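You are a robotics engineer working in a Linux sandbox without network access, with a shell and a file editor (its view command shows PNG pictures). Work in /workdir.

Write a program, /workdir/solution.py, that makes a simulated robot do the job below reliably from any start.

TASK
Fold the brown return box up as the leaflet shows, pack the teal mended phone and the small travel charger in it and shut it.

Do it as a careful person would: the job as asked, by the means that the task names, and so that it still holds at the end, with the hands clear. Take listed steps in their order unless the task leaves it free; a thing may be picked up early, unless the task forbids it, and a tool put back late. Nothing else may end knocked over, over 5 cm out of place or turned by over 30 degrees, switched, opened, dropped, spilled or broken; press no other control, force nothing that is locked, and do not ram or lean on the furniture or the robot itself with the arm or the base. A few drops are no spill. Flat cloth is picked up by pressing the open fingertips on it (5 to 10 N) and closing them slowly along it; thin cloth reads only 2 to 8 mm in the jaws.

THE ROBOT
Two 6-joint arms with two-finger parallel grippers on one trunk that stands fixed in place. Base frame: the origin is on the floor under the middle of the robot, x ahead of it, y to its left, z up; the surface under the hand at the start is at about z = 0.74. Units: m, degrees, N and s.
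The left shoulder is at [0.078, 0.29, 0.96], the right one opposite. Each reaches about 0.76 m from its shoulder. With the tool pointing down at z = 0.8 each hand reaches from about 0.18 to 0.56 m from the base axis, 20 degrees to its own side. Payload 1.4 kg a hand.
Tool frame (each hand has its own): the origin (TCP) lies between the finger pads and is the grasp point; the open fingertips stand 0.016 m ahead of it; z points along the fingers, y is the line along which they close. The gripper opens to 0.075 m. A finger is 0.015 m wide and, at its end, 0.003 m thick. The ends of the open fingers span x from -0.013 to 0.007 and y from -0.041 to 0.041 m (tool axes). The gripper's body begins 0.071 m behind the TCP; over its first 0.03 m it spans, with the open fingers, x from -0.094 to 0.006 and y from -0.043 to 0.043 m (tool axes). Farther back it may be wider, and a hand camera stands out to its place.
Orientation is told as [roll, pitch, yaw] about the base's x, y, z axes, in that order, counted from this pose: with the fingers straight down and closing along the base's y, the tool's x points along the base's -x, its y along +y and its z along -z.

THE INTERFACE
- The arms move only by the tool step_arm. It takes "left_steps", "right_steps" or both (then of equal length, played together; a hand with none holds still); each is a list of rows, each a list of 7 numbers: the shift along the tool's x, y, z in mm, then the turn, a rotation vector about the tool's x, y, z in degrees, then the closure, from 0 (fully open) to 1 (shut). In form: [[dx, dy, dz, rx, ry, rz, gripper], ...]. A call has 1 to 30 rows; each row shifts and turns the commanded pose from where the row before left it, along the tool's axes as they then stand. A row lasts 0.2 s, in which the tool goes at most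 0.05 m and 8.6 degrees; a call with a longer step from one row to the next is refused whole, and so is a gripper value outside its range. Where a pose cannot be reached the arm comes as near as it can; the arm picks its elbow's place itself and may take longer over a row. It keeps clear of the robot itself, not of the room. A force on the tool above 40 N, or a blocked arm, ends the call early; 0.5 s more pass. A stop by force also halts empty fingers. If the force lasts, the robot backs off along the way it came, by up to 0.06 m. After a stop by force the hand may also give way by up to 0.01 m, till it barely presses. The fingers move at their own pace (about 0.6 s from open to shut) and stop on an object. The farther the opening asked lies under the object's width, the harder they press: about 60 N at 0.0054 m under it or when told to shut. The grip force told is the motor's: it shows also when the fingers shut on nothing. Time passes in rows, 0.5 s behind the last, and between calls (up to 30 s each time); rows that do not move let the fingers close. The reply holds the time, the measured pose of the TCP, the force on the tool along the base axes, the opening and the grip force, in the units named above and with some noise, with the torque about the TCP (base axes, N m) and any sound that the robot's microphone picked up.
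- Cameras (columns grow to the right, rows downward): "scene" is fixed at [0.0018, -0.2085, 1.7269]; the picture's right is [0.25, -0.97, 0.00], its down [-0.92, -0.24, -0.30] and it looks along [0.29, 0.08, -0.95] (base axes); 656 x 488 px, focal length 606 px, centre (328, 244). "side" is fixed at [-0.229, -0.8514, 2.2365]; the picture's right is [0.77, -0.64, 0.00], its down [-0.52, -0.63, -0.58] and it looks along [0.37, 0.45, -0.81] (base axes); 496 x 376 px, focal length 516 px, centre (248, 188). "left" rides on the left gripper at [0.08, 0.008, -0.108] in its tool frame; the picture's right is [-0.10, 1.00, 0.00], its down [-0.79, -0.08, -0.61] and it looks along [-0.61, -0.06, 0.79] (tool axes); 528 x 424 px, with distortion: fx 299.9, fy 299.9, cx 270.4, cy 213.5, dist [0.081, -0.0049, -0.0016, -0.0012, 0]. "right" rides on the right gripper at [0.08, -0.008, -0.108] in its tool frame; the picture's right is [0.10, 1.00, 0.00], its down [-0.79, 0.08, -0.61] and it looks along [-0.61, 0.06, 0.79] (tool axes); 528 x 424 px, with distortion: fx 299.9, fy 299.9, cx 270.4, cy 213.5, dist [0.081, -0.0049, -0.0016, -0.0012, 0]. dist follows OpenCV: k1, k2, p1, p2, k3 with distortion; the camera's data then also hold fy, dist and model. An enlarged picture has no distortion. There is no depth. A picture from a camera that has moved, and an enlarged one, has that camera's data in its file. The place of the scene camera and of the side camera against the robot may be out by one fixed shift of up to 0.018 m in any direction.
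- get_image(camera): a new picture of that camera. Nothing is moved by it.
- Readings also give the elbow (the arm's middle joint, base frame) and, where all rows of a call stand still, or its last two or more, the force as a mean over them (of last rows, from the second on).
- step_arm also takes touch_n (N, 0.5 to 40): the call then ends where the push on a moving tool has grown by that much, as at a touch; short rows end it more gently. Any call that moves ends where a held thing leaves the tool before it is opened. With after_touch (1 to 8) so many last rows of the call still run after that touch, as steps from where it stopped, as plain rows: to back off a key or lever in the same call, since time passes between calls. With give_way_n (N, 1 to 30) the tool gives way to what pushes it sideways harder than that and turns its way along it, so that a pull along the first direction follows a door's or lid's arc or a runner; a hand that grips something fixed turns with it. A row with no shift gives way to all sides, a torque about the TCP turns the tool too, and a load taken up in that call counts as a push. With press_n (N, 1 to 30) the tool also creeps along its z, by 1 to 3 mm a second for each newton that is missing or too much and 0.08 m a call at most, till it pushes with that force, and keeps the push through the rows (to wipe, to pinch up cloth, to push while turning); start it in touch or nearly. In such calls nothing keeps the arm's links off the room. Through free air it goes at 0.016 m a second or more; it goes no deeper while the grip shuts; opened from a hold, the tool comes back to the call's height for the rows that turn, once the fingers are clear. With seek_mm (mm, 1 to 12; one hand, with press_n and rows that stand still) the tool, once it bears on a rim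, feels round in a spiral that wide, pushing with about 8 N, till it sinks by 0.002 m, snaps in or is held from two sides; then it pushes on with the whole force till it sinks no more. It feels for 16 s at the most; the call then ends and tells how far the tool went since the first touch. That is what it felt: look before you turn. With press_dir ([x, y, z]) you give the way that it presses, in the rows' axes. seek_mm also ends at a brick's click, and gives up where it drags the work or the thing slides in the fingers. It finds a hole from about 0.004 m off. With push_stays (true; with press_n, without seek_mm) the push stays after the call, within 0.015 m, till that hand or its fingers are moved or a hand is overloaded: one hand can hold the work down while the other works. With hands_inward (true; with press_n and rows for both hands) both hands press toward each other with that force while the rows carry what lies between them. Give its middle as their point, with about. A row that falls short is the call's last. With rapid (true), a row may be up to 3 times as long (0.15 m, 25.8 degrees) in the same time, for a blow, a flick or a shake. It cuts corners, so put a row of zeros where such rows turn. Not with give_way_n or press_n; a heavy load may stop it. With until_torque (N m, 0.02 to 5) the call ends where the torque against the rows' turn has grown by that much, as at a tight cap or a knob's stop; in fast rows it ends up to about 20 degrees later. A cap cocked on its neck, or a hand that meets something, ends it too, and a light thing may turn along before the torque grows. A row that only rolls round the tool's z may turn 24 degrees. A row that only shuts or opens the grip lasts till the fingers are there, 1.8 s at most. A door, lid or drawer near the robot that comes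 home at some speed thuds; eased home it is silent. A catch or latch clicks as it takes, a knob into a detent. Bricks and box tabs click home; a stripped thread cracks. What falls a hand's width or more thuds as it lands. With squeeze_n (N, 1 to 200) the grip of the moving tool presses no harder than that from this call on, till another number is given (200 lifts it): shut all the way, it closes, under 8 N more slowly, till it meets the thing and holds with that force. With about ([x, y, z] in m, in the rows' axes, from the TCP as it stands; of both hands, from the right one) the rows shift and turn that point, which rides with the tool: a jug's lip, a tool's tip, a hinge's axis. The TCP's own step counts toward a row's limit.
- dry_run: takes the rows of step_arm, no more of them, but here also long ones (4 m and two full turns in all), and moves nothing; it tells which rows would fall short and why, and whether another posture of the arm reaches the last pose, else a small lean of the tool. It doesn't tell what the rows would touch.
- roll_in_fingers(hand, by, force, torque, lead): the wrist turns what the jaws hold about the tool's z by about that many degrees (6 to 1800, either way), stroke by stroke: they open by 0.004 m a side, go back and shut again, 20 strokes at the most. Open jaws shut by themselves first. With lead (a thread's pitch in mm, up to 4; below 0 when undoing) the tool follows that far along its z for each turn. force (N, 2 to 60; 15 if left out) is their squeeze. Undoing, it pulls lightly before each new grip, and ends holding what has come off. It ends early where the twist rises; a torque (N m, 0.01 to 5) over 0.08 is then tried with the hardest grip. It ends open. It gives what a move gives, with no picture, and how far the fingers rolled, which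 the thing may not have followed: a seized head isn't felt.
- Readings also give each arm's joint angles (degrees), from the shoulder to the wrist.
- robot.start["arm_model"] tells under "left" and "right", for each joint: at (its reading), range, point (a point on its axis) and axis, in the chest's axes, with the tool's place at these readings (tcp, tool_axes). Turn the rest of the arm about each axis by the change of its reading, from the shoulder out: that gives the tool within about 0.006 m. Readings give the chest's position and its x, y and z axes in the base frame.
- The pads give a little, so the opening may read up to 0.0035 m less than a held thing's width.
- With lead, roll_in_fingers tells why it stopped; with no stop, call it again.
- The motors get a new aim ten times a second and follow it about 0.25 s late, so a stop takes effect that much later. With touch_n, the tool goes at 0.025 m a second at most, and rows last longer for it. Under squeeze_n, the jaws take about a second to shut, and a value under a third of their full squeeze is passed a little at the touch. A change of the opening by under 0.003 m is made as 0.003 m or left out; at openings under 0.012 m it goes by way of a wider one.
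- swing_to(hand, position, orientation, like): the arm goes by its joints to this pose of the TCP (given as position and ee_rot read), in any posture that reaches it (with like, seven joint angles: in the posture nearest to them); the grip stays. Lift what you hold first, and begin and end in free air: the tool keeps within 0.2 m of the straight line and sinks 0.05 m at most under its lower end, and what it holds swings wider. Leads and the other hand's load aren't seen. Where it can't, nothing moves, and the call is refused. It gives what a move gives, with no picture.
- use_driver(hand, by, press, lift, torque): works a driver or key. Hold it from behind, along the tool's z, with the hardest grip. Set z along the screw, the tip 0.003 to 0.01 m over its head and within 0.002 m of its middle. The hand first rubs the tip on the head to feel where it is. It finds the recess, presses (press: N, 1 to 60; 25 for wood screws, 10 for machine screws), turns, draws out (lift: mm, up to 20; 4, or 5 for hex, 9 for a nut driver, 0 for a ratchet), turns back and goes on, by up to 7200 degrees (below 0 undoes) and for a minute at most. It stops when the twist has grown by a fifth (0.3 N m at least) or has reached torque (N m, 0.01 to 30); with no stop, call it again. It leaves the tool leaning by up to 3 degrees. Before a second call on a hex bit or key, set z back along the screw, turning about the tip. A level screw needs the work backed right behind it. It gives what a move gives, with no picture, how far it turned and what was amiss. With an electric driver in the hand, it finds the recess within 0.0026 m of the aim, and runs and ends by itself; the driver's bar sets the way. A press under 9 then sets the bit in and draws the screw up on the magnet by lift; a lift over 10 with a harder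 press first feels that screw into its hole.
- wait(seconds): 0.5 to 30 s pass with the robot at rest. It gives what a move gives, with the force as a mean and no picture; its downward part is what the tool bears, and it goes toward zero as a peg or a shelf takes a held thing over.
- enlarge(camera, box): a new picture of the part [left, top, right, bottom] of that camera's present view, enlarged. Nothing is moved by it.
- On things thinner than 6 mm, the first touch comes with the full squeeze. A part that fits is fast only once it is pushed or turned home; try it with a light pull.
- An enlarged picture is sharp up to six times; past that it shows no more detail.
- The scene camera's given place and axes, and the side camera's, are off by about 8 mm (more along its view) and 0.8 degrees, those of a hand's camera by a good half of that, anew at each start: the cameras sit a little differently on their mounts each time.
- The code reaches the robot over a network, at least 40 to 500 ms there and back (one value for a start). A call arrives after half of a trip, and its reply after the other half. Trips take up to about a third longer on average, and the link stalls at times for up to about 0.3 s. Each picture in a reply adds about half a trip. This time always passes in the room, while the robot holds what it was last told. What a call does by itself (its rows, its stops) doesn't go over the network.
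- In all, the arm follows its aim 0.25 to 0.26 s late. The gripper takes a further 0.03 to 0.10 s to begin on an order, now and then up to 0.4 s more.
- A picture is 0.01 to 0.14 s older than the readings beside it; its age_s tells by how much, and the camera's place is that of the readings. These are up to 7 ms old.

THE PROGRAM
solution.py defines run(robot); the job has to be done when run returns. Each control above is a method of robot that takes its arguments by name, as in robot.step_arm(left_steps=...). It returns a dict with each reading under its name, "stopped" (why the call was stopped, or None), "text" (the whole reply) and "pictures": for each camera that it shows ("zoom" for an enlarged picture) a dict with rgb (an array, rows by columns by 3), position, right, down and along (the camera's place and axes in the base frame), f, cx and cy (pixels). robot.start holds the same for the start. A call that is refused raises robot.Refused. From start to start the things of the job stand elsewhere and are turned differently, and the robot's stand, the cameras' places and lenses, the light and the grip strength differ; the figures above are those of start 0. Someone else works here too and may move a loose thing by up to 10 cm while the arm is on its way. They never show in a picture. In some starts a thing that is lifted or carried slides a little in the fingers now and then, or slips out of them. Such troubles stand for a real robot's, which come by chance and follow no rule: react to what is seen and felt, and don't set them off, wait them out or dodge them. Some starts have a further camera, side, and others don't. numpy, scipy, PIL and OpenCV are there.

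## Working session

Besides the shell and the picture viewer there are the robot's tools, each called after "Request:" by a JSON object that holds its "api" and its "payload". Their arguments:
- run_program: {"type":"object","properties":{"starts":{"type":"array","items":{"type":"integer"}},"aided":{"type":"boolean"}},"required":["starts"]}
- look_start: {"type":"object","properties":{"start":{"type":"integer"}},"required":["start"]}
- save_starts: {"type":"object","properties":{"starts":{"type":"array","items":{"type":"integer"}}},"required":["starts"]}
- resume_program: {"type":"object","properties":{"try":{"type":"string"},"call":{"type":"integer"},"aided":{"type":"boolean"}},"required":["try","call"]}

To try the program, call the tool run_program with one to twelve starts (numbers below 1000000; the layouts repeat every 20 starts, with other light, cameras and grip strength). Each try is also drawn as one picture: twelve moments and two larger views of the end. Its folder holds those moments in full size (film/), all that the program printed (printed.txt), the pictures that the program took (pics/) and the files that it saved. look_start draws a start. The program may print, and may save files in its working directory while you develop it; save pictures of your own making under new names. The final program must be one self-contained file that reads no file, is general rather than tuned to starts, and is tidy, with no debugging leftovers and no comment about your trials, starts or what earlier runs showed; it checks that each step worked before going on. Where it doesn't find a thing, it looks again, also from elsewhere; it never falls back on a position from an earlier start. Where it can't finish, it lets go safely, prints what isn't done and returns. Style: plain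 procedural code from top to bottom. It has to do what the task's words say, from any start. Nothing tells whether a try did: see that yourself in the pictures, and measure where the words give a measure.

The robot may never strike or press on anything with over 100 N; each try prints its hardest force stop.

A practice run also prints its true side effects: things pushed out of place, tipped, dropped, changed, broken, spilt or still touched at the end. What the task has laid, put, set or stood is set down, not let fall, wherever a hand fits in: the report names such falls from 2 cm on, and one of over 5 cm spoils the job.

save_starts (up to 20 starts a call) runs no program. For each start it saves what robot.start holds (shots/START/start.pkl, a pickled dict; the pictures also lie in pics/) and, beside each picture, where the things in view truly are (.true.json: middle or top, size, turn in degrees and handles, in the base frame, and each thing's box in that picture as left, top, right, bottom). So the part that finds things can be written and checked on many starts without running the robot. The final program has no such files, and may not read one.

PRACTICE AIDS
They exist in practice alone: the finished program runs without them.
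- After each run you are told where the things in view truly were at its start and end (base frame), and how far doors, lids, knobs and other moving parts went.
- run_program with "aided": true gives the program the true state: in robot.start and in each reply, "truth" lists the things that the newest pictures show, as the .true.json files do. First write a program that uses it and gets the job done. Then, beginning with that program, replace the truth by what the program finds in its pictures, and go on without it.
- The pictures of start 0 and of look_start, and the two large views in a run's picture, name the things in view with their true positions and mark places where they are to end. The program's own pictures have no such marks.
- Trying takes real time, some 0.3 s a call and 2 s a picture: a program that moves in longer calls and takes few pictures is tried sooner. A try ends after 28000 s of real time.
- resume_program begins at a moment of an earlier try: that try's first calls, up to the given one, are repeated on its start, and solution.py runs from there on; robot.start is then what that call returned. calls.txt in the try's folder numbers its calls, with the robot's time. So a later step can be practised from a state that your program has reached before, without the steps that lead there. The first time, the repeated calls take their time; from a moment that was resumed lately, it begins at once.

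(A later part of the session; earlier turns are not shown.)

Request:
{"api": "run_program", "payload": {"starts": [22,25,30,27,31,39,34,32], "aided": true}}

```text
start 22: the program ran to its end; ended at 516 s after 347 calls; force stops 0; side effects: none; picture: runs/161_start22/film.png
truly, at the start (base frame, m): brown return box middle [0.51, 0.247, 0.747], turned 135.0 degrees; teal mended phone middle [0.472, -0.142, 0.754], turned -161.0 degrees; brown return box inside top [0.509, 0.246, 0.749], turned 135.0 degrees; small travel charger middle [0.411, -0.047, 0.757], turned -152.0 degrees; brown return box right lid wing middle [0.332, 0.199, 0.747], turned to 0.0 degrees (shut 90.0, open 0.0); brown return box right back ear middle [0.382, 0.262, 0.747], turned to 0.0 degrees (shut 90.0, open 0.0); brown return box lid middle [0.398, 0.136, 0.747], turned to 0.0 degrees (shut 90.0, open 0.0); brown return box back wall middle [0.452, 0.19, 0.747], turned to -0.0 degrees (shut 90.0, open 0.0); brown return box right side middle [0.439, 0.319, 0.747], turned to 0.0 degrees (shut 90.0, open 0.0); brown return box lid flap middle [0.347, 0.086, 0.747], turned to 0.0 degrees (shut 90.0, open 0.0); brown return box left lid wing middle [0.46, 0.07, 0.747], turned to 0.0 degrees (shut 90.0, open 0.0); brown return box right front ear middle [0.498, 0.377, 0.747], turned to -0.0 degrees (shut 90.0, open 0.0); brown return box left back ear middle [0.523, 0.118, 0.747], turned to 0.0 degrees (shut 90.0, open 0.0); brown return box front wall middle [0.568, 0.304, 0.747], turned to -0.0 degrees (shut 90.0, open 0.0); brown return box left side middle [0.581, 0.175, 0.747], turned to 0.0 degrees (shut 90.0, open 0.0); brown return box wall top middle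 [0.584, 0.32, 0.747], turned to 0.0 degrees (shut 90.0, open 0.0)
truly, at the end (base frame, m): brown return box middle [0.425, 0.277, 0.747], turned 88.0 degrees; teal mended phone middle [0.472, -0.142, 0.754], turned -162.0 degrees; brown return box inside top [0.423, 0.277, 0.749], turned 88.0 degrees; small travel charger middle [0.337, -0.147, 0.757], turned -152.0 degrees; brown return box right lid wing middle [0.268, 0.373, 0.747], turned to 0.0 degrees (shut 90.0, open 0.0); brown return box right back ear middle [0.347, 0.365, 0.766], turned to -1.2 degrees (shut 90.0, open 0.0); brown return box lid flap middle [0.196, 0.284, 0.747], turned to -0.0 degrees (shut 90.0, open 0.0); brown return box lid middle [0.268, 0.282, 0.747], turned to -0.7 degrees (shut 90.0, open 0.0); brown return box right side middle [0.428, 0.362, 0.767], turned to 80.3 degrees (shut 90.0, open 0.0); brown return box back wall middle [0.344, 0.28, 0.748], turned to 0.3 degrees (shut 90.0, open 0.0); brown return box left lid wing middle [0.263, 0.191, 0.747], turned to 0.0 degrees (shut 90.0, open 0.0); brown return box left back ear middle [0.342, 0.191, 0.766], turned to -1.2 degrees (shut 90.0, open 0.0); brown return box right front ear middle [0.51, 0.36, 0.767], turned to -1.2 degrees (shut 90.0, open 0.0); brown return box left side middle [0.422, 0.189, 0.766], turned to 70.8 degrees (shut 90.0, open 0.0); brown return box front wall middle [0.506, 0.274, 0.747], turned to 0.0 degrees (shut 90.0, open 0.0); brown return box wall top middle [0.529, 0.274, 0.747], turned to -0.0 degrees (shut 90.0, open 0.0)
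truly, parts that move: brown return box right lid wing turns from 90 (shut) to 0 (open) degrees: 0 at the start, 0 to 0 on the way, 0 at the end; brown return box right back ear turns from 90 (shut) to 0 (open) degrees: 0 at the start, -4.1 to 0 on the way, -1.2 at the end; brown return box lid turns from 90 (shut) to 0 (open) degrees: 0 at the start, -0.8 to 0.1 on the way, -0.7 at the end; brown return box back wall turns from 90 (shut) to 0 (open) degrees: -0 at the start, -0.6 to 0.3 on the way, 0.3 at the end; brown return box right side turns from 90 (shut) to 0 (open) degrees: 0 at the start, -1.4 to 136.2 on the way, 80.3 at the end; brown return box lid flap turns from 90 (shut) to 0 (open) degrees: 0 at the start, 0 to 0 on the way, -0 at the end; brown return box left lid wing turns from 90 (shut) to 0 (open) degrees: 0 at the start, 0 to 0 on the way, 0 at the end; brown return box right front ear turns from 90 (shut) to 0 (open) degrees: -0 at the start, -4.1 to -0 on the way, -1.2 at the end
cal 0.76 3.9 [(7, 6), (6, 10)] edge 0.343 1 0.294
63 room 507,250,135
85 lay th 421,272,89
STOP turn_by_f:1119/fold_pane row 2 (right hand): the arm was blocked; the commanded pose
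Could not first this time: stopped in row 2 (right hand): the arm was blocked; the commanded pose is now the measured one
135 first 420,276,89 Lside 14(8)
f 1.4 r 0 f 3.5 c -6 233 first 420,285,91 Lside 75(75)
STOP pin:1089/raise_out row 11 (right hand): the arm was blocked; the commanded pos
Could not second this time: stopped in row 11 (right hand): the arm was blocked; the commanded pose is now the measured one
260 second 419,284,91 ERR [ 0.1 -1.7  0.4]
f 2.1 r 58 f 2.8 c -2 347 second m95/99 422,278,88 ERR [-0.2 -2.7  0.1] Rside 77(80)

start 25: the program ran to its end; ended at 405 s after 283 calls; force stops 0; side effects: none; picture: runs/161_start25/film.png
truly, at the start (base frame, m): brown return box middle [0.481, 0.249, 0.747], turned 134.0 degrees; teal mended phone middle [0.525, -0.035, 0.754], turned 40.0 degrees; brown return box inside top [0.479, 0.248, 0.749], turned 134.0 degrees; small travel charger middle [0.305, -0.094, 0.757], turned -83.0 degrees; brown return box right lid wing middle [0.303, 0.202, 0.747], turned to 0.0 degrees (shut 90.0, open 0.0); brown return box right back ear middle [0.352, 0.265, 0.747], turned to 0.0 degrees (shut 90.0, open 0.0); brown return box lid middle [0.368, 0.139, 0.747], turned to 0.0 degrees (shut 90.0, open 0.0); brown return box back wall middle [0.422, 0.192, 0.747], turned to -0.0 degrees (shut 90.0, open 0.0); brown return box right side middle [0.41, 0.321, 0.747], turned to 0.0 degrees (shut 90.0, open 0.0); brown return box lid flap middle [0.317, 0.089, 0.747], turned to 0.0 degrees (shut 90.0, open 0.0); brown return box left lid wing middle [0.43, 0.072, 0.747], turned to 0.0 degrees (shut 90.0, open 0.0); brown return box left back ear middle [0.494, 0.121, 0.747], turned to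 0.0 degrees (shut 90.0, open 0.0); brown return box right front ear middle [0.469, 0.379, 0.747], turned to -0.0 degrees (shut 90.0, open 0.0); brown return box front wall middle [0.539, 0.306, 0.747], turned to -0.0 degrees (shut 90.0, open 0.0); brown return box left side middle [0.551, 0.177, 0.747], turned to 0.0 degrees (shut 90.0, open 0.0); brown return box wall top middle [0.555, 0.322, 0.747], turned to 0.0 degrees (shut 90.0, open 0.0)
truly, at the end (base frame, m): brown return box middle [0.432, 0.285, 0.747], turned 93.0 degrees; teal mended phone middle [0.525, -0.035, 0.754], turned 40.0 degrees; brown return box inside top [0.43, 0.285, 0.749], turned 93.0 degrees; small travel charger middle [0.306, -0.146, 0.757], turned -84.0 degrees; brown return box right lid wing middle [0.268, 0.368, 0.747], turned to 0.0 degrees (shut 90.0, open 0.0); brown return box right back ear middle [0.346, 0.382, 0.747], turned to -0.0 degrees (shut 90.0, open 0.0); brown return box lid flap middle [0.204, 0.273, 0.747], turned to -0.0 degrees (shut 90.0, open 0.0); brown return box lid middle [0.275, 0.277, 0.747], turned to -0.1 degrees (shut 90.0, open 0.0); brown return box right side middle [0.427, 0.386, 0.747], turned to -1.0 degrees (shut 90.0, open 0.0); brown return box back wall middle [0.351, 0.281, 0.748], turned to 0.1 degrees (shut 90.0, open 0.0); brown return box left lid wing middle [0.277, 0.186, 0.747], turned to 0.0 degrees (shut 90.0, open 0.0); brown return box left back ear middle [0.356, 0.193, 0.766], turned to -1.2 degrees (shut 90.0, open 0.0); brown return box right front ear middle [0.509, 0.39, 0.747], turned to -0.0 degrees (shut 90.0, open 0.0); brown return box left side middle [0.437, 0.197, 0.766], turned to 70.6 degrees (shut 90.0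, open 0.0); brown return box front wall middle [0.513, 0.289, 0.747], turned to 0.0 degrees (shut 90.0, open 0.0); brown return box wall top middle [0.536, 0.291, 0.748], turned to -0.0 degrees (shut 90.0, open 0.0)
truly, parts that move: brown return box right lid wing turns from 90 (shut) to 0 (open) degrees: 0 at the start, 0 to 0 on the way, 0 at the end; brown return box right back ear turns from 90 (shut) to 0 (open) degrees: 0 at the start, 0 to 0 on the way, -0 at the end; brown return box lid turns from 90 (shut) to 0 (open) degrees: 0 at the start, -0.3 to 0.1 on the way, -0.1 at the end; brown return box back wall turns from 90 (shut) to 0 (open) degrees: -0 at the start, -0.4 to 0.2 on the way, 0.1 at the end; brown return box right side turns from 90 (shut) to 0 (open) degrees: 0 at the start, -1.1 to 0 on the way, -1 at the end; brown return box lid flap turns from 90 (shut) to 0 (open) degrees: 0 at the start, 0 to 0 on the way, -0 at the end; brown return box left lid wing turns from 90 (shut) to 0 (open) degrees: 0 at the start, 0 to 0 on the way, 0 at the end; brown return box left back ear turns from 90 (shut) to 0 (open) degrees: 0 at the start, -4.9 to 0 on the way, -1.2 at the end
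cal 0.89 2.6 [(7, 8), (7, 12)] edge 0.345 3 0.252
68 room 473,253,135
90 lay th 425,276,91
f 2.1 r 0 f 3.5 c -5 175 first 424,284,93 Lside 42(40)
r 0 f 3.5 c -5 229 first 425,290,94 Lside 77(76)
STOP pin:1089/raise_out row 12 (right hand): the arm was blocked; the commanded pos
Could not second this time: stopped in row 12 (right hand): the arm was blocked; the commanded pose is now the measured one
256 second 425,289,94
STOP pin:1089/raise_out row 11 (right hand): the arm was blocked; the commanded pos
Could not second this time: stopped in row 11 (right hand): the arm was blocked; the commanded pose is now the measured one
283 second 424,288,93
NOT DONE: could not second

start 30: the program ran to its end; ended at 312 s after 251 calls; force stops 0; side effects: none; picture: runs/161_start30/film.png
truly, at the start (base frame, m): brown return box middle [0.372, 0.291, 0.747], turned -90.0 degrees; teal mended phone middle [0.463, -0.084, 0.754], turned -86.0 degrees; brown return box inside top [0.373, 0.291, 0.749], turned -90.0 degrees; small travel charger middle [0.351, -0.008, 0.757], turned 76.0 degrees; brown return box left side middle [0.372, 0.392, 0.747], turned to -0.0 degrees (shut 90.0, open 0.0); brown return box left front ear middle [0.289, 0.392, 0.747], turned to -0.0 degrees (shut 90.0, open 0.0); brown return box front wall middle [0.29, 0.291, 0.747], turned to -0.0 degrees (shut 90.0, open 0.0); brown return box wall top middle [0.268, 0.291, 0.747], turned to 0.0 degrees (shut 90.0, open 0.0); brown return box inner wall middle [0.245, 0.291, 0.747], turned to 0.0 degrees (shut 90.0, open 0.0); brown return box left back ear middle [0.452, 0.392, 0.747], turned to 0.0 degrees (shut 90.0, open 0.0); brown return box back wall middle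 [0.453, 0.291, 0.747], turned to 0.0 degrees (shut 90.0, open 0.0); brown return box right side middle [0.372, 0.19, 0.747], turned to 0.0 degrees (shut 90.0, open 0.0); brown return box right front ear middle [0.29, 0.19, 0.747], turned to -0.0 degrees (shut 90.0, open 0.0); brown return box left lid wing middle [0.531, 0.382, 0.747], turned to 0.0 degrees (shut 90.0, open 0.0); brown return box right back ear middle [0.453, 0.19, 0.747], turned to 0.0 degrees (shut 90.0, open 0.0); brown return box lid middle [0.529, 0.291, 0.747], turned to 0.0 degrees (shut 90.0, open 0.0)
truly, at the end (base frame, m): brown return box middle [0.382, 0.292, 0.747], turned -89.0 degrees; teal mended phone middle [0.463, -0.084, 0.754], turned -86.0 degrees; brown return box inside top [0.384, 0.292, 0.749], turned -89.0 degrees; small travel charger middle [0.357, -0.13, 0.757], turned 75.0 degrees; brown return box left front ear middle [0.298, 0.377, 0.766], turned to -0.0 degrees (shut 90.0, open 0.0); brown return box left side middle [0.38, 0.379, 0.766], turned to 72.9 degrees (shut 90.0, open 0.0); brown return box inner wall middle [0.256, 0.288, 0.747], turned to -0.0 degrees (shut 90.0, open 0.0); brown return box wall top middle [0.278, 0.289, 0.747], turned to -0.0 degrees (shut 90.0, open 0.0); brown return box front wall middle [0.301, 0.29, 0.747], turned to 0.0 degrees (shut 90.0, open 0.0); brown return box left back ear middle [0.461, 0.381, 0.766], turned to -0.0 degrees (shut 90.0, open 0.0); brown return box right front ear middle [0.302, 0.2, 0.765], turned to -1.2 degrees (shut 90.0, open 0.0); brown return box right side middle [0.385, 0.202, 0.766], turned to 66.8 degrees (shut 90.0, open 0.0); brown return box back wall middle [0.464, 0.294, 0.747], turned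 to -0.0 degrees (shut 90.0, open 0.0); brown return box left lid wing middle [0.54, 0.387, 0.748], turned to -0.0 degrees (shut 90.0, open 0.0); brown return box right back ear middle [0.465, 0.204, 0.765], turned to -1.3 degrees (shut 90.0, open 0.0); brown return box lid middle [0.54, 0.295, 0.748], turned to 0.1 degrees (shut 90.0, open 0.0)
truly, parts that move: brown return box left side turns from 90 (shut) to 0 (open) degrees: -0 at the start, -0.7 to 130.4 on the way, 72.9 at the end; brown return box left front ear turns from 90 (shut) to 0 (open) degrees: -0 at the start, -0 to -0 on the way, -0 at the end; brown return box front wall turns from 90 (shut) to 0 (open) degrees: -0 at the start, -0 to 0.1 on the way, 0 at the end; brown return box wall top turns from 90 (shut) to 0 (open) degrees: 0 at the start, 0 to 0 on the way, -0 at the end; brown return box inner wall turns from 90 (shut) to 0 (open) degrees: 0 at the start, 0 to 0 on the way, -0 at the end; brown return box left back ear turns from 90 (shut) to 0 (open) degrees: 0 at the start, 0 to 0 on the way, -0 at the end; brown return box back wall turns from 90 (shut) to 0 (open) degrees: 0 at the start, -0.1 to 0 on the way, -0 at the end; brown return box right side turns from 90 (shut) to 0 (open) degrees: 0 at the start, 0 to 135.1 on the way, 66.8 at the end
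cal 0.61 1.9 [(7, 8), (7, 14)] edge 0.358 0 0.222
64 room 377,292,-90
f 1.4 r 14 f 4.2 c -7 159 first 381,302,-90 Rside 71(72)
f 2.1 r 58 f 2.1 c -2 251 second 387,292,-88 Lside 73(73)

start 27: the program ran to its end; ended at 292 s after 205 calls; force stops 0; side effects: none; picture: runs/161_start27/film.png
truly, at the start (base frame, m): brown return box middle [0.507, 0.18, 0.747], turned 7.0 degrees; teal mended phone middle [0.541, -0.162, 0.754], turned 64.0 degrees; brown return box inside top [0.507, 0.182, 0.749], turned 7.0 degrees; small travel charger middle [0.411, -0.083, 0.757], turned 56.0 degrees; brown return box left back ear middle [0.397, 0.247, 0.747], turned to 0.0 degrees (shut 90.0, open 0.0); brown return box left side middle [0.407, 0.167, 0.747], turned to -0.0 degrees (shut 90.0, open 0.0); brown return box left lid wing middle [0.397, 0.327, 0.747], turned to 0.0 degrees (shut 90.0, open 0.0); brown return box left front ear middle [0.418, 0.086, 0.747], turned to -0.0 degrees (shut 90.0, open 0.0); brown return box back wall middle [0.497, 0.261, 0.747], turned to 0.0 degrees (shut 90.0, open 0.0); brown return box lid middle [0.488, 0.336, 0.747], turned to -0.0 degrees (shut 90.0, open 0.0); brown return box front wall middle [0.518, 0.099, 0.747], turned to 0.0 degrees (shut 90.0, open 0.0); brown return box lid flap middle [0.479, 0.407, 0.747], turned to -0.0 degrees (shut 90.0, open 0.0); brown return box wall top middle [0.52, 0.077, 0.747], turned to 0.0 degrees (shut 90.0, open 0.0); brown return box inner wall middle [0.523, 0.054, 0.747], turned to 0.0 degrees (shut 90.0, open 0.0); brown return box right back ear middle [0.597, 0.273, 0.747], turned to 0.0 degrees (shut 90.0, open 0.0); brown return box right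 lid wing middle [0.578, 0.35, 0.747], turned to 0.0 degrees (shut 90.0, open 0.0)
truly, at the end (base frame, m): brown return box middle [0.476, 0.254, 0.747], turned 95.0 degrees; teal mended phone middle [0.541, -0.162, 0.754], turned 64.0 degrees; brown return box inside top [0.474, 0.254, 0.749], turned 95.0 degrees; small travel charger middle [0.411, -0.083, 0.757], turned 56.0 degrees; brown return box right lid wing middle [0.308, 0.33, 0.747], turned to -0.0 degrees (shut 90.0, open 0.0); brown return box right back ear middle [0.386, 0.347, 0.747], turned to 0.0 degrees (shut 90.0, open 0.0); brown return box lid flap middle [0.248, 0.233, 0.747], turned to -0.0 degrees (shut 90.0, open 0.0); brown return box lid middle [0.319, 0.24, 0.747], turned to -0.3 degrees (shut 90.0, open 0.0); brown return box right side middle [0.467, 0.355, 0.747], turned to -1.0 degrees (shut 90.0, open 0.0); brown return box back wall middle [0.395, 0.247, 0.748], turned to 0.1 degrees (shut 90.0, open 0.0); brown return box left lid wing middle [0.325, 0.149, 0.747], turned to 0.0 degrees (shut 90.0, open 0.0); brown return box right front ear middle [0.549, 0.362, 0.747], turned to 0.0 degrees (shut 90.0, open 0.0); brown return box left back ear middle [0.404, 0.15, 0.759], turned to 0.0 degrees (shut 90.0, open 0.0)
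truly, parts that move: brown return box left back ear turns from 90 (shut) to 0 (open) degrees: 0 at the start, 0 to 0 on the way, 0 at the end; brown return box left side turns from 90 (shut) to 0 (open) degrees: -0 at the start, -0 to 88.8 on the way, 38 at the end; brown return box left lid wing turns from 90 (shut) to 0 (open) degrees: 0 at the start, 0 to 0 on the way, 0 at the end; brown return box left front ear turns from 90 (shut) to 0 (open) degrees: -0 at the start, -0 to -0 on the way, 0 at the end; brown return box back wall turns from 90 (shut) to 0 (open) degrees: 0 at the start, 0 to 0.4 on the way, 0.1 at the end; brown return box lid turns from 90 (shut) to 0 (open) degrees: -0 at the start, -0.6 to -0 on the way, -0.3 at the end; brown return box front wall turns from 90 (shut) to 0 (open) degrees: 0 at the start, 0 to 0.1 on the way, 0 at the end; brown return box lid flap turns from 90 (shut) to 0 (open) degrees: -0 at the start, -0 to -0 on the way, -0 at the end
cal 0.77 3.1 [(7, 6), (7, 4)] edge 0.311 -1 0.384
40 room 520,179,7
62 lay th 488,245,93
f 1.4 r 0 f 4.2 c -4 150 first 488,250,94 Lside 36
r 0 f 4.2 c -2 205 first 488,252,95 ERR [-1.6 -0.7 -0.2]
NOT DONE: could not first

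start 31: the program ran to its end; ended at 278 s after 230 calls; force stops 0; side effects: none; picture: runs/161_start31/film.png
truly, at the start (base frame, m): brown return box middle [0.503, 0.169, 0.747], turned -93.0 degrees; teal mended phone middle [0.51, -0.158, 0.754], turned 116.0 degrees; brown return box inside top [0.504, 0.169, 0.749], turned -93.0 degrees; small travel charger middle [0.405, -0.106, 0.757], turned 83.0 degrees; brown return box left front ear middle [0.426, 0.274, 0.747], turned to -0.0 degrees (shut 90.0, open 0.0); brown return box inner wall middle [0.376, 0.176, 0.747], turned to 0.0 degrees (shut 90.0, open 0.0); brown return box left side middle [0.508, 0.27, 0.747], turned to 0.0 degrees (shut 90.0, open 0.0); brown return box wall top middle [0.399, 0.175, 0.747], turned to 0.0 degrees (shut 90.0, open 0.0); brown return box front wall middle [0.421, 0.174, 0.747], turned to -0.0 degrees (shut 90.0, open 0.0)
truly, at the end (base frame, m): brown return box middle [0.392, 0.218, 0.747], turned -99.0 degrees; teal mended phone middle [0.51, -0.158, 0.754], turned 116.0 degrees; brown return box inside top [0.393, 0.217, 0.749], turned -99.0 degrees; small travel charger middle [0.405, -0.106, 0.757], turned 83.0 degrees; brown return box left front ear middle [0.325, 0.317, 0.766], turned to -1.3 degrees (shut 90.0, open 0.0); brown return box left side middle [0.406, 0.303, 0.766], turned to 73.8 degrees (shut 90.0, open 0.0); brown return box inner wall middle [0.267, 0.238, 0.748], turned to -0.0 degrees (shut 90.0, open 0.0); brown return box wall top middle [0.289, 0.234, 0.748], turned to -0.0 degrees (shut 90.0, open 0.0); brown return box front wall middle [0.312, 0.231, 0.748], turned to 0.0 degrees (shut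 90.0, open 0.0); brown return box left back ear middle [0.485, 0.291, 0.766], turned to -1.2 degrees (shut 90.0, open 0.0); brown return box right front ear middle [0.296, 0.143, 0.766], turned to -0.7 degrees (shut 90.0, open 0.0); brown return box right side middle [0.378, 0.13, 0.766], turned to 69.4 degrees (shut 90.0, open 0.0); brown return box back wall middle [0.472, 0.205, 0.747], turned to -0.0 degrees (shut 90.0, open 0.0); brown return box left lid wing middle [0.564, 0.282, 0.748], turned to 0.0 degrees (shut 90.0, open 0.0)
truly, parts that move: brown return box left front ear turns from 90 (shut) to 0 (open) degrees: -0 at the start, -1.3 to 0.3 on the way, -1.3 at the end; brown return box inner wall turns from 90 (shut) to 0 (open) degrees: 0 at the start, 0 to 0 on the way, -0 at the end; brown return box left side turns from 90 (shut) to 0 (open) degrees: 0 at the start, -3.9 to 134.5 on the way, 73.8 at the end; brown return box wall top turns from 90 (shut) to 0 (open) degrees: 0 at the start, 0 to 0 on the way, -0 at the end; brown return box front wall turns from 90 (shut) to 0 (open) degrees: -0 at the start, -0 to 0.1 on the way, 0 at the end; brown return box right front ear turns from 90 (shut) to 0 (open) degrees: -0 at the start, -0.7 to -0 on the way, -0.7 at the end; brown return box right side turns from 90 (shut) to 0 (open) degrees: 0 at the start, 0 to 134.4 on the way, 69.4 at the end; brown return box back wall turns from 90 (shut) to 0 (open) degrees: -0 at the start, -0.6 to 0.4 on the way, -0 at the end
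cal 0.68 2.4 [(7, 6), (7, 8)] edge 0.305 -3 0.325
40 room 497,171,-93
62 lay th 378,225,-99
f 2.1 r 28 f 2.1 c 0 143 first 379,227,-99 Rside 71(70)
f 1.4 r 58 f 2.1 c -2 230 second 385,219,-99 ERR [-1.  -1.7  0.1] Lside 72(74)

start 39: the program ran to its end; ended at 316 s after 252 calls; force stops 0; side effects: none; picture: runs/161_start39/film.png
truly, at the start (base frame, m): brown return box middle [0.487, 0.169, 0.747], turned -20.0 degrees; teal mended phone middle [0.529, -0.157, 0.754], turned 62.0 degrees; brown return box inside top [0.488, 0.17, 0.749], turned -20.0 degrees; small travel charger middle [0.493, -0.052, 0.757], turned 148.0 degrees; brown return box left side middle [0.392, 0.203, 0.747], turned to 0.0 degrees (shut 90.0, open 0.0); brown return box left front ear middle [0.364, 0.125, 0.747], turned to 0.0 degrees (shut 90.0, open 0.0); brown return box left back ear middle [0.419, 0.278, 0.747], turned to 0.0 degrees (shut 90.0, open 0.0); brown return box front wall middle [0.46, 0.092, 0.747], turned to 0.0 degrees (shut 90.0, open 0.0); brown return box wall top middle [0.452, 0.071, 0.747], turned to 0.0 degrees (shut 90.0, open 0.0); brown return box back wall middle [0.515, 0.245, 0.747], turned to 0.0 degrees (shut 90.0, open 0.0); brown return box left lid wing middle [0.455, 0.35, 0.747], turned to 0.0 degrees (shut 90.0, open 0.0); brown return box inner wall middle [0.445, 0.049, 0.747], turned to 0.0 degrees (shut 90.0, open 0.0); brown return box lid middle [0.54, 0.317, 0.747], turned to -0.0 degrees (shut 90.0, open 0.0); brown return box right side middle [0.583, 0.135, 0.747], turned to -0.0 degrees (shut 90.0, open 0.0); brown return box right front ear middle [0.555, 0.057, 0.747], turned to -0.0 degrees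 (shut 90.0, open 0.0); brown return box right back ear middle [0.609, 0.211, 0.747], turned to 0.0 degrees (shut 90.0, open 0.0)
truly, at the end (base frame, m): brown return box middle [0.401, 0.226, 0.747], turned -99.0 degrees; teal mended phone middle [0.529, -0.157, 0.754], turned 62.0 degrees; brown return box inside top [0.402, 0.226, 0.749], turned -99.0 degrees; small travel charger middle [0.493, -0.052, 0.757], turned 148.0 degrees; brown return box left front ear middle [0.333, 0.326, 0.766], turned to -0.6 degrees (shut 90.0, open 0.0); brown return box inner wall middle [0.276, 0.246, 0.747], turned to 0.0 degrees (shut 90.0, open 0.0); brown return box left side middle [0.415, 0.312, 0.766], turned to 73.0 degrees (shut 90.0, open 0.0); brown return box wall top middle [0.298, 0.243, 0.747], turned to 0.0 degrees (shut 90.0, open 0.0); brown return box front wall middle [0.32, 0.239, 0.747], turned to -0.1 degrees (shut 90.0, open 0.0); brown return box left back ear middle [0.494, 0.299, 0.766], turned to -0.5 degrees (shut 90.0, open 0.0); brown return box right front ear middle [0.305, 0.153, 0.766], turned to -1.3 degrees (shut 90.0, open 0.0); brown return box right side middle [0.387, 0.14, 0.766], turned to 72.4 degrees (shut 90.0, open 0.0); brown return box back wall middle [0.481, 0.213, 0.747], turned to -0.0 degrees (shut 90.0, open 0.0); brown return box left lid wing middle [0.573, 0.291, 0.747], turned to 0.0 degrees (shut 90.0, open 0.0)
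truly, parts that move: brown return box left side turns from 90 (shut) to 0 (open) degrees: 0 at the start, -3.9 to 134.3 on the way, 73 at the end; brown return box left front ear turns from 90 (shut) to 0 (open) degrees: 0 at the start, -0.6 to 0.1 on the way, -0.6 at the end; brown return box left back ear turns from 90 (shut) to 0 (open) degrees: 0 at the start, -0.5 to 0.9 on the way, -0.5 at the end; brown return box front wall turns from 90 (shut) to 0 (open) degrees: 0 at the start, -0.1 to 0 on the way, -0.1 at the end; brown return box wall top turns from 90 (shut) to 0 (open) degrees: 0 at the start, 0 to 0 on the way, 0 at the end; brown return box back wall turns from 90 (shut) to 0 (open) degrees: 0 at the start, -0.4 to 0.3 on the way, -0 at the end; brown return box left lid wing turns from 90 (shut) to 0 (open) degrees: 0 at the start, 0 to 0 on the way, 0 at the end; brown return box inner wall turns from 90 (shut) to 0 (open) degrees: 0 at the start, 0 to 0 on the way, 0 at the end
cal 0.69 2.9 [(7, 4), (7, 6)] edge 0.313 -3 0.344
40 room 485,174,-19
blocked l[ 58 -26  33] w50 F[-3  2  0] box-0-0-0t0 |  
off drag_by_s:1306/until [12.3 -5.7 23.7] [-23.5  74.5  26.4  73.5  -8.1  -6.1] [-0.2 -0.3  2.3 -0.5 -0.1 -0.1] [ 0.2  1.6  2.8 -0.9  0.2  0.3] 0.012
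Could not lay the blank by the board's edge this time: something is in the way of the left hand
56 lay th 485,174,-19
78 lay th 391,231,-98
f 2.1 r 28 f 6.3 c -2 166 first 393,235,-98 Rside 72(73)
f 2.1 r 58 f 0.7 c -2 252 second 398,230,-99 Lside 75(73)

start 34: the program ran to its end; ended at 375 s after 239 calls; force stops 0; side effects: none; picture: runs/161_start34/film.png
truly, at the start (base frame, m): brown return box middle [0.516, 0.102, 0.747], turned 113.0 degrees; teal mended phone middle [0.485, -0.292, 0.754], turned -117.0 degrees; brown return box inside top [0.515, 0.102, 0.749], turned 113.0 degrees; small travel charger middle [0.33, -0.169, 0.757], turned 27.0 degrees; brown return box right back ear middle [0.403, 0.164, 0.747], turned to 0.0 degrees (shut 90.0, open 0.0); brown return box right side middle [0.477, 0.196, 0.747], turned to 0.0 degrees (shut 90.0, open 0.0); brown return box right lid wing middle [0.334, 0.125, 0.747], turned to 0.0 degrees (shut 90.0, open 0.0); brown return box right front ear middle [0.553, 0.227, 0.747], turned to -0.0 degrees (shut 90.0, open 0.0); brown return box back wall middle [0.441, 0.071, 0.747], turned to -0.0 degrees (shut 90.0, open 0.0); brown return box lid middle [0.371, 0.042, 0.747], turned to 0.0 degrees (shut 90.0, open 0.0)
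truly, at the end (base frame, m): brown return box middle [0.437, 0.124, 0.747], turned 95.0 degrees; teal mended phone middle [0.485, -0.292, 0.754], turned -117.0 degrees; brown return box inside top [0.436, 0.124, 0.749], turned 95.0 degrees; small travel charger middle [0.33, -0.169, 0.757], turned 27.0 degrees; brown return box right lid wing middle [0.27, 0.2, 0.748], turned to 0.0 degrees (shut 90.0, open 0.0); brown return box right back ear middle [0.349, 0.201, 0.767], turned to -1.2 degrees (shut 90.0, open 0.0); brown return box right side middle [0.429, 0.208, 0.767], turned to 82.2 degrees (shut 90.0, open 0.0); brown return box lid middle [0.281, 0.109, 0.748], turned to -0.3 degrees (shut 90.0, open 0.0); brown return box lid flap middle [0.209, 0.103, 0.747], turned to -0.0 degrees (shut 90.0, open 0.0); brown return box right front ear middle [0.511, 0.216, 0.767], turned to -1.2 degrees (shut 90.0, open 0.0); brown return box back wall middle [0.356, 0.117, 0.748], turned to 0.2 degrees (shut 90.0, open 0.0)
truly, parts that move: brown return box right back ear turns from 90 (shut) to 0 (open) degrees: 0 at the start, -9 to 0 on the way, -1.2 at the end; brown return box right side turns from 90 (shut) to 0 (open) degrees: 0 at the start, -2.2 to 138.6 on the way, 82.2 at the end; brown return box right lid wing turns from 90 (shut) to 0 (open) degrees: 0 at the start, 0 to 0 on the way, 0 at the end; brown return box right front ear turns from 90 (shut) to 0 (open) degrees: -0 at the start, -9 to -0 on the way, -1.2 at the end; brown return box back wall turns from 90 (shut) to 0 (open) degrees: -0 at the start, -0 to 0.2 on the way, 0.2 at the end; brown return box lid turns from 90 (shut) to 0 (open) degrees: 0 at the start, -0.4 to 0 on the way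, -0.3 at the end; brown return box lid flap turns from 90 (shut) to 0 (open) degrees: 0 at the start, 0 to 0 on the way, -0 at the end; brown return box left back ear turns from 90 (shut) to 0 (open) degrees: 0 at the start, -0.2 to 0 on the way, -0.2 at the end
cal 0.76 2.2 [(7, 6), (7, 12)] edge 0.187 5 0.255
40 room 510,101,113
58 lay th 425,111,96
f 1.4 r 42 f 2.8 c -11 151 first 426,123,97 ERR [-1.2 -1.9 -0.5] Lside 76
f 1.4 r 58 f 3.5 c 0 239 second 430,121,95 ERR [-0.9 -3.2  0.1] Rside 78(82)

start 32: the program ran to its end; ended at 270 s after 229 calls; force stops 0; side effects: none; picture: runs/161_start32/film.png
truly, at the start (base frame, m): brown return box middle [0.494, 0.263, 0.747], turned -73.0 degrees; teal mended phone middle [0.45, -0.063, 0.754], turned -55.0 degrees; brown return box inside top [0.496, 0.263, 0.749], turned -73.0 degrees; small travel charger middle [0.311, -0.119, 0.757], turned -175.0 degrees; brown return box inner wall middle [0.373, 0.226, 0.747], turned to 0.0 degrees (shut 90.0, open 0.0); brown return box wall top middle [0.395, 0.232, 0.747], turned to 0.0 degrees (shut 90.0, open 0.0); brown return box front wall middle [0.416, 0.239, 0.747], turned to -0.0 degrees (shut 90.0, open 0.0); brown return box left front ear middle [0.386, 0.335, 0.747], turned to 0.0 degrees (shut 90.0, open 0.0); brown return box right front ear middle [0.445, 0.142, 0.747], turned to -0.0 degrees (shut 90.0, open 0.0); brown return box left side middle [0.465, 0.359, 0.747], turned to -0.0 degrees (shut 90.0, open 0.0); brown return box right side middle [0.524, 0.166, 0.747], turned to 0.0 degrees (shut 90.0, open 0.0); brown return box back wall middle [0.572, 0.286, 0.747], turned to -0.0 degrees (shut 90.0, open 0.0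); brown return box left back ear middle [0.542, 0.383, 0.747], turned to 0.0 degrees (shut 90.0, open 0.0); brown return box right back ear middle [0.601, 0.19, 0.747], turned to 0.0 degrees (shut 90.0, open 0.0); black work board middle [0.509, 0.0, 0.743], turned -90.0 degrees; brown return box lid middle [0.645, 0.308, 0.747], turned to 0.0 degrees (shut 90.0, open 0.0)
truly, at the end (base frame, m): brown return box middle [0.379, 0.248, 0.747], turned -93.0 degrees; teal mended phone middle [0.45, -0.063, 0.754], turned -55.0 degrees; brown return box inside top [0.381, 0.248, 0.749], turned -93.0 degrees; small travel charger middle [0.311, -0.118, 0.757], turned -175.0 degrees; brown return box left front ear middle [0.302, 0.34, 0.766], turned to 0.1 degrees (shut 90.0, open 0.0); brown return box left side middle [0.384, 0.336, 0.766], turned to 71.1 degrees (shut 90.0, open 0.0); brown return box inner wall middle [0.253, 0.255, 0.748], turned to 0.0 degrees (shut 90.0, open 0.0); brown return box wall top middle [0.275, 0.254, 0.748], turned to 0.0 degrees (shut 90.0, open 0.0); brown return box front wall middle [0.298, 0.253, 0.747], turned to 0.0 degrees (shut 90.0, open 0.0); brown return box left back ear middle [0.464, 0.332, 0.766], turned to 0.2 degrees (shut 90.0, open 0.0); brown return box right front ear middle [0.293, 0.164, 0.766], turned to -0.7 degrees (shut 90.0, open 0.0); brown return box right side middle [0.375, 0.16, 0.766], turned to 70.1 degrees (shut 90.0, open 0.0); brown return box back wall middle [0.461, 0.244, 0.747], turned to -0.0 degrees (shut 90.0, open 0.0); brown return box left lid wing middle [0.544, 0.331, 0.747], turned to 0.0 degrees (shut 90.0, open 0.0); brown return box right back ear middle [0.455, 0.156, 0.766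], turned to -0.7 degrees (shut 90.0, open 0.0)
truly, parts that move: brown return box inner wall turns from 90 (shut) to 0 (open) degrees: 0 at the start, 0 to 0 on the way, 0 at the end; brown return box wall top turns from 90 (shut) to 0 (open) degrees: 0 at the start, 0 to 0 on the way, 0 at the end; brown return box front wall turns from 90 (shut) to 0 (open) degrees: -0 at the start, -0 to 0.2 on the way, 0 at the end; brown return box left front ear turns from 90 (shut) to 0 (open) degrees: 0 at the start, 0 to 0.2 on the way, 0.1 at the end; brown return box right front ear turns from 90 (shut) to 0 (open) degrees: -0 at the start, -0.7 to 0.1 on the way, -0.7 at the end; brown return box left side turns from 90 (shut) to 0 (open) degrees: -0 at the start, -3.5 to 131.9 on the way, 71.1 at the end; brown return box right side turns from 90 (shut) to 0 (open) degrees: 0 at the start, 0 to 134.3 on the way, 70.1 at the end; brown return box back wall turns from 90 (shut) to 0 (open) degrees: -0 at the start, -0.3 to 0.4 on the way, -0 at the end
cal 0.84 3.6 [(7, 8), (6, 10)] edge 0.339 -1 0.256
38 room 502,260,-74
56 lay th 375,255,-96 ERR [-1.7  0.3  0.1]
f 2.1 r 28 f 2.8 c -1 138 first 378,258,-96 Rside 71(71)
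f 2.1 r 58 f 2.1 c -4 229 second 386,247,-94 Lside 72(71)
```

```bash
cd /workdir && cat runs/161_start27/trace.txt | cut -c1-110 | head -48; echo; sed -n 1,45p runs/161_start25/trace.txt | cut -c1-110; cat w/t60.py
```

```text
86 0 0.0 [ 0  1 -5][0 0] true 14 r32 n-11 root -0,-0
88 0 0.0 [ 0  1 -1][0 0] true 15 r33 n-7 root -1,-0
90 0 0.7 [0 1 0][0 0] true 16 r34 n-7 root -1,0
92 1 1.4 [0 1 1][0 0] true 20 r33 n-6 root -2,-0
94 2 1.4 [ 1  1 -1][-1  0] true 21 r33 n-6 root -1,0
96 4 1.4 [2 1 0][-1  0] true 31 r32 n-5 root -1,-0
98 8 1.4 [1 0 3][-1  0] true 50 r32 n-3 root -2,-0
100 11 1.4 [0 0 4][-1  0] true 64 r32 n-2 root -2,-0
broken r[-95   0  27] w0 F[-2 -6  0] box+3-1+1t0 | Lside 64 
106 0 0.0 [ 0 -1 -2][-1  0] true 32 r22 n-10 root -2,0
108 3 0.0 [1 2 2][-1  0] true 50 r25 n-4 root -2,-0
110 4 0.0 [0 1 0][-1  0] true 51 r23 n-3 root -1,0
112 4 0.0 [-1  1 -1][-1  0] true 53 r22 n-3 root -2,-0
114 5 0.7 [ 0  1 -1][-1  0] true 55 r23 n-2 root -1,-0
116 6 0.7 [-1  1  0][-1  0] true 63 r23 n-2 root -2,0
118 7 0.7 [-1  1 -1][-1  0] true 68 r22 n-2 root -2,0
120 7 0.7 [-2  1 -3][-2  0] true 68 r20 n-2 root -2,0
122 7 1.4 [-3  1 -4][-2  0] true 68 r18 n-1 root -2,0
124 7 2.1 [-3  1 -4][-2  0] true 68 r19 n-2 root -3,0
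126 8 2.8 [-2  1 -4][-2  0] true 71 r20 n-2 root -3,-0
128 9 2.8 [-1  1 -5][-3  0] true 74 r20 n-1 root -3,-0
130 10 2.8 [-2 -1 -5][-3  0] true 87 r19 n-3 root -4,-0
132 3 2.8 [-14  -5 -13][-3  0] true 61 r4 n-3 root -4,0
134 8 3.5 [-2 -3 -5][-3  0] true 76 r19 n-3 root -4,-0
136 16 4.2 [-16 -10  31][-3  0] true 45 r20 n56 root -4,-0
138 21 4.2 [  4 -14 -17][-4  0] true 29 r-13 n6 root -4,-0
169 0 0.0 [ 1 -2 -4][0 0] true 34 r20 n-13 root 0,0
171 0 0.0 [-3 -7 -1][0 0] true 37 r18 n-9 root 1,-0
173 1 0.7 [-2 -5 -2][0 0] true 46 r18 n-9 root 1,-0
175 4 0.7 [ 0 -1 -1][0 0] true 59 r22 n-5 root 0,-0
177 8 0.7 [ 0 -1  0][0 0] true 75 r24 n-2 root 0,-0
179 11 0.7 [ 0 -1 -1][-1  0] true 89 r23 n-1 root 0,-0
181 10 0.7 [-2 -2 -7][-1  0] true 88 r17 n-1 root -0,-0
183 4 1.4 [-10  -5 -10][-1  0] true 69 r8 n-2 root -0,0
185 10 2.1 [ 1 -3 -1][-1  0] true 83 r24 n-2 root -1,0
187 3 2.8 [-14  -9 -12][-2  0] true 64 r4 n-2 root -1,-0
189 7 3.5 [-3 -6 -3][-2  0] true 51 r18 n5 root -2,0
191 15 4.2 [-16  -7  41][-2  0] true 49 r32 n61 root -1,-0
193 21 4.2 [  6 -14 -17][-2  0] true 27 r-11 n5 root -2,-0

111 0 0.0 [ 0  0 -5][0 0] true 19 r28 n-13 root 0,0
113 0 0.0 [ 0  1 -2][0 0] true 19 r30 n-10 root -0,0
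115 0 0.7 [0 1 0][0 0] true 21 r30 n-9 root -0,-1
117 1 1.4 [ 0  1 -1][0 0] true 23 r30 n-9 root -0,-0
119 1 1.4 [0 1 1][-1  0] true 26 r30 n-8 root -1,0
121 4 2.1 [0 1 0][-1  0] true 36 r29 n-7 root -1,-0
123 8 2.1 [1 1 0][-1  0] true 48 r28 n-4 root -1,-0
125 11 2.1 [0 0 1][-1  0] true 66 r29 n-3 root -1,-0
broken r[-94   0  24] w0 F[-4 -6 -2] box+2+1+0t0 | Lside 67 
135 0 0.0 [ 2 -4 -6][-1  0] true 33 r21 n-14 root -1,-0
137 1 0.0 [-3 -3  0][-1  0] true 44 r19 n-7 root -1,-0
139 1 0.0 [-2 -2  1][-1  0] true 44 r20 n-6 root -1,-0
141 2 0.7 [-1 -1 -2][-2  0] true 44 r21 n-7 root -2,-0
143 3 0.7 [-1 -1 -2][-2  0] true 51 r20 n-5 root -2,0
145 3 0.7 [-2  0 -1][-2  0] true 51 r21 n-4 root -2,0
147 3 1.4 [-1  0  0][-2  0] true 52 r22 n-4 root -3,0
149 4 2.1 [ 0  1 -1][-3  0] true 54 r22 n-3 root -2,-0
151 6 2.1 [0 2 0][-3  0] true 66 r24 n-3 root -3,-0
153 9 2.1 [1 1 1][-3  0] true 78 r25 n-3 root -4,0
155 13 2.1 [-1  0  1][-3  0] true 104 r26 n-3 root -4,-0
157 0 2.1 [-19  -6  -7][-4  0] true 59 r1 n-5 root -5,-0
159 4 2.8 [-3 -3 -2][-4  0] true 64 r20 n-6 root -5,-0
161 15 3.5 [-10   2  33][-4  0] true 52 r34 n48 root -5,-0
163 21 3.5 [  7  -4 -16][-5  0] true 34 r-10 n7 root -5,-0
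193 0 0.0 [ 1 -2 -2][0 0] true 40 r21 n-12 root -0,-0
195 2 0.0 [ 0  0 -1][0 0] true 48 r21 n-6 root -0,-0
197 4 0.0 [ 0  1 -1][0 0] true 60 r22 n-4 root 0,-1
199 8 0.0 [ 0 -1  0][0 0] true 80 r24 n-4 root -0,0
201 10 0.0 [-1  0  0][-1  0] true 92 r24 n-2 root -0,-0
203 8 0.0 [ -5  -1 -10][-1  0] true 86 r13 n-2 root -2,-0
205 7 0.7 [-5  0 -9][-2  0] true 82 r14 n-3 root -3,0
207 8 1.4 [-3  0 -8][-3  0] true 83 r16 n-3 root -3,0
209 8 2.1 [-3  0 -5][-4  0] true 90 r18 n-5 root -4,-0
211 10 2.8 [-1  2 -1][-4  0] true 91 r23 n-3 root -5,-0
213 15 3.5 [ 1 -5 -3][-4  0] true 116 r21 n-1 root -5,-0
215 19 3.5 [ 2 -4 -3][-5  0] true 135 r20 n0 root -5,-0
217 20 3.5 [ 4 -4 -4][-5  0] true 137 r18 n1 root -6,0
import sys, pickle; sys.path.insert(0, "/workdir"); sys.path.insert(0, "/workdir/w")
from solution import *
def recs(d):
    f = open(f"/workdir/runs/{d}/log.pkl", "rb")
    while True:
        try: yield pickle.load(f)
        except EOFError: return
d, a, b = sys.argv[1], int(sys.argv[2]), int(sys.argv[3])
np.set_printoptions(precision=1, suppress=True, linewidth=220, sign="+", floatmode="fixed")
for n, h, wh, aims, was, q, load, goal, fix, F in recs(d):
    if a <= n <= b:
        S[h] = dict(fix=fix)
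        print(n, h[0], wh[:14], "q", q / DEG, "moved", (q - was[h] if isinstance(was, dict) else q - was) / DEG, "err", (joints_for(h, goal) - q) / DEG, "lead/fr", (aims[-1] - q - load) / friction(h, q), "ld", load / DEG)
```

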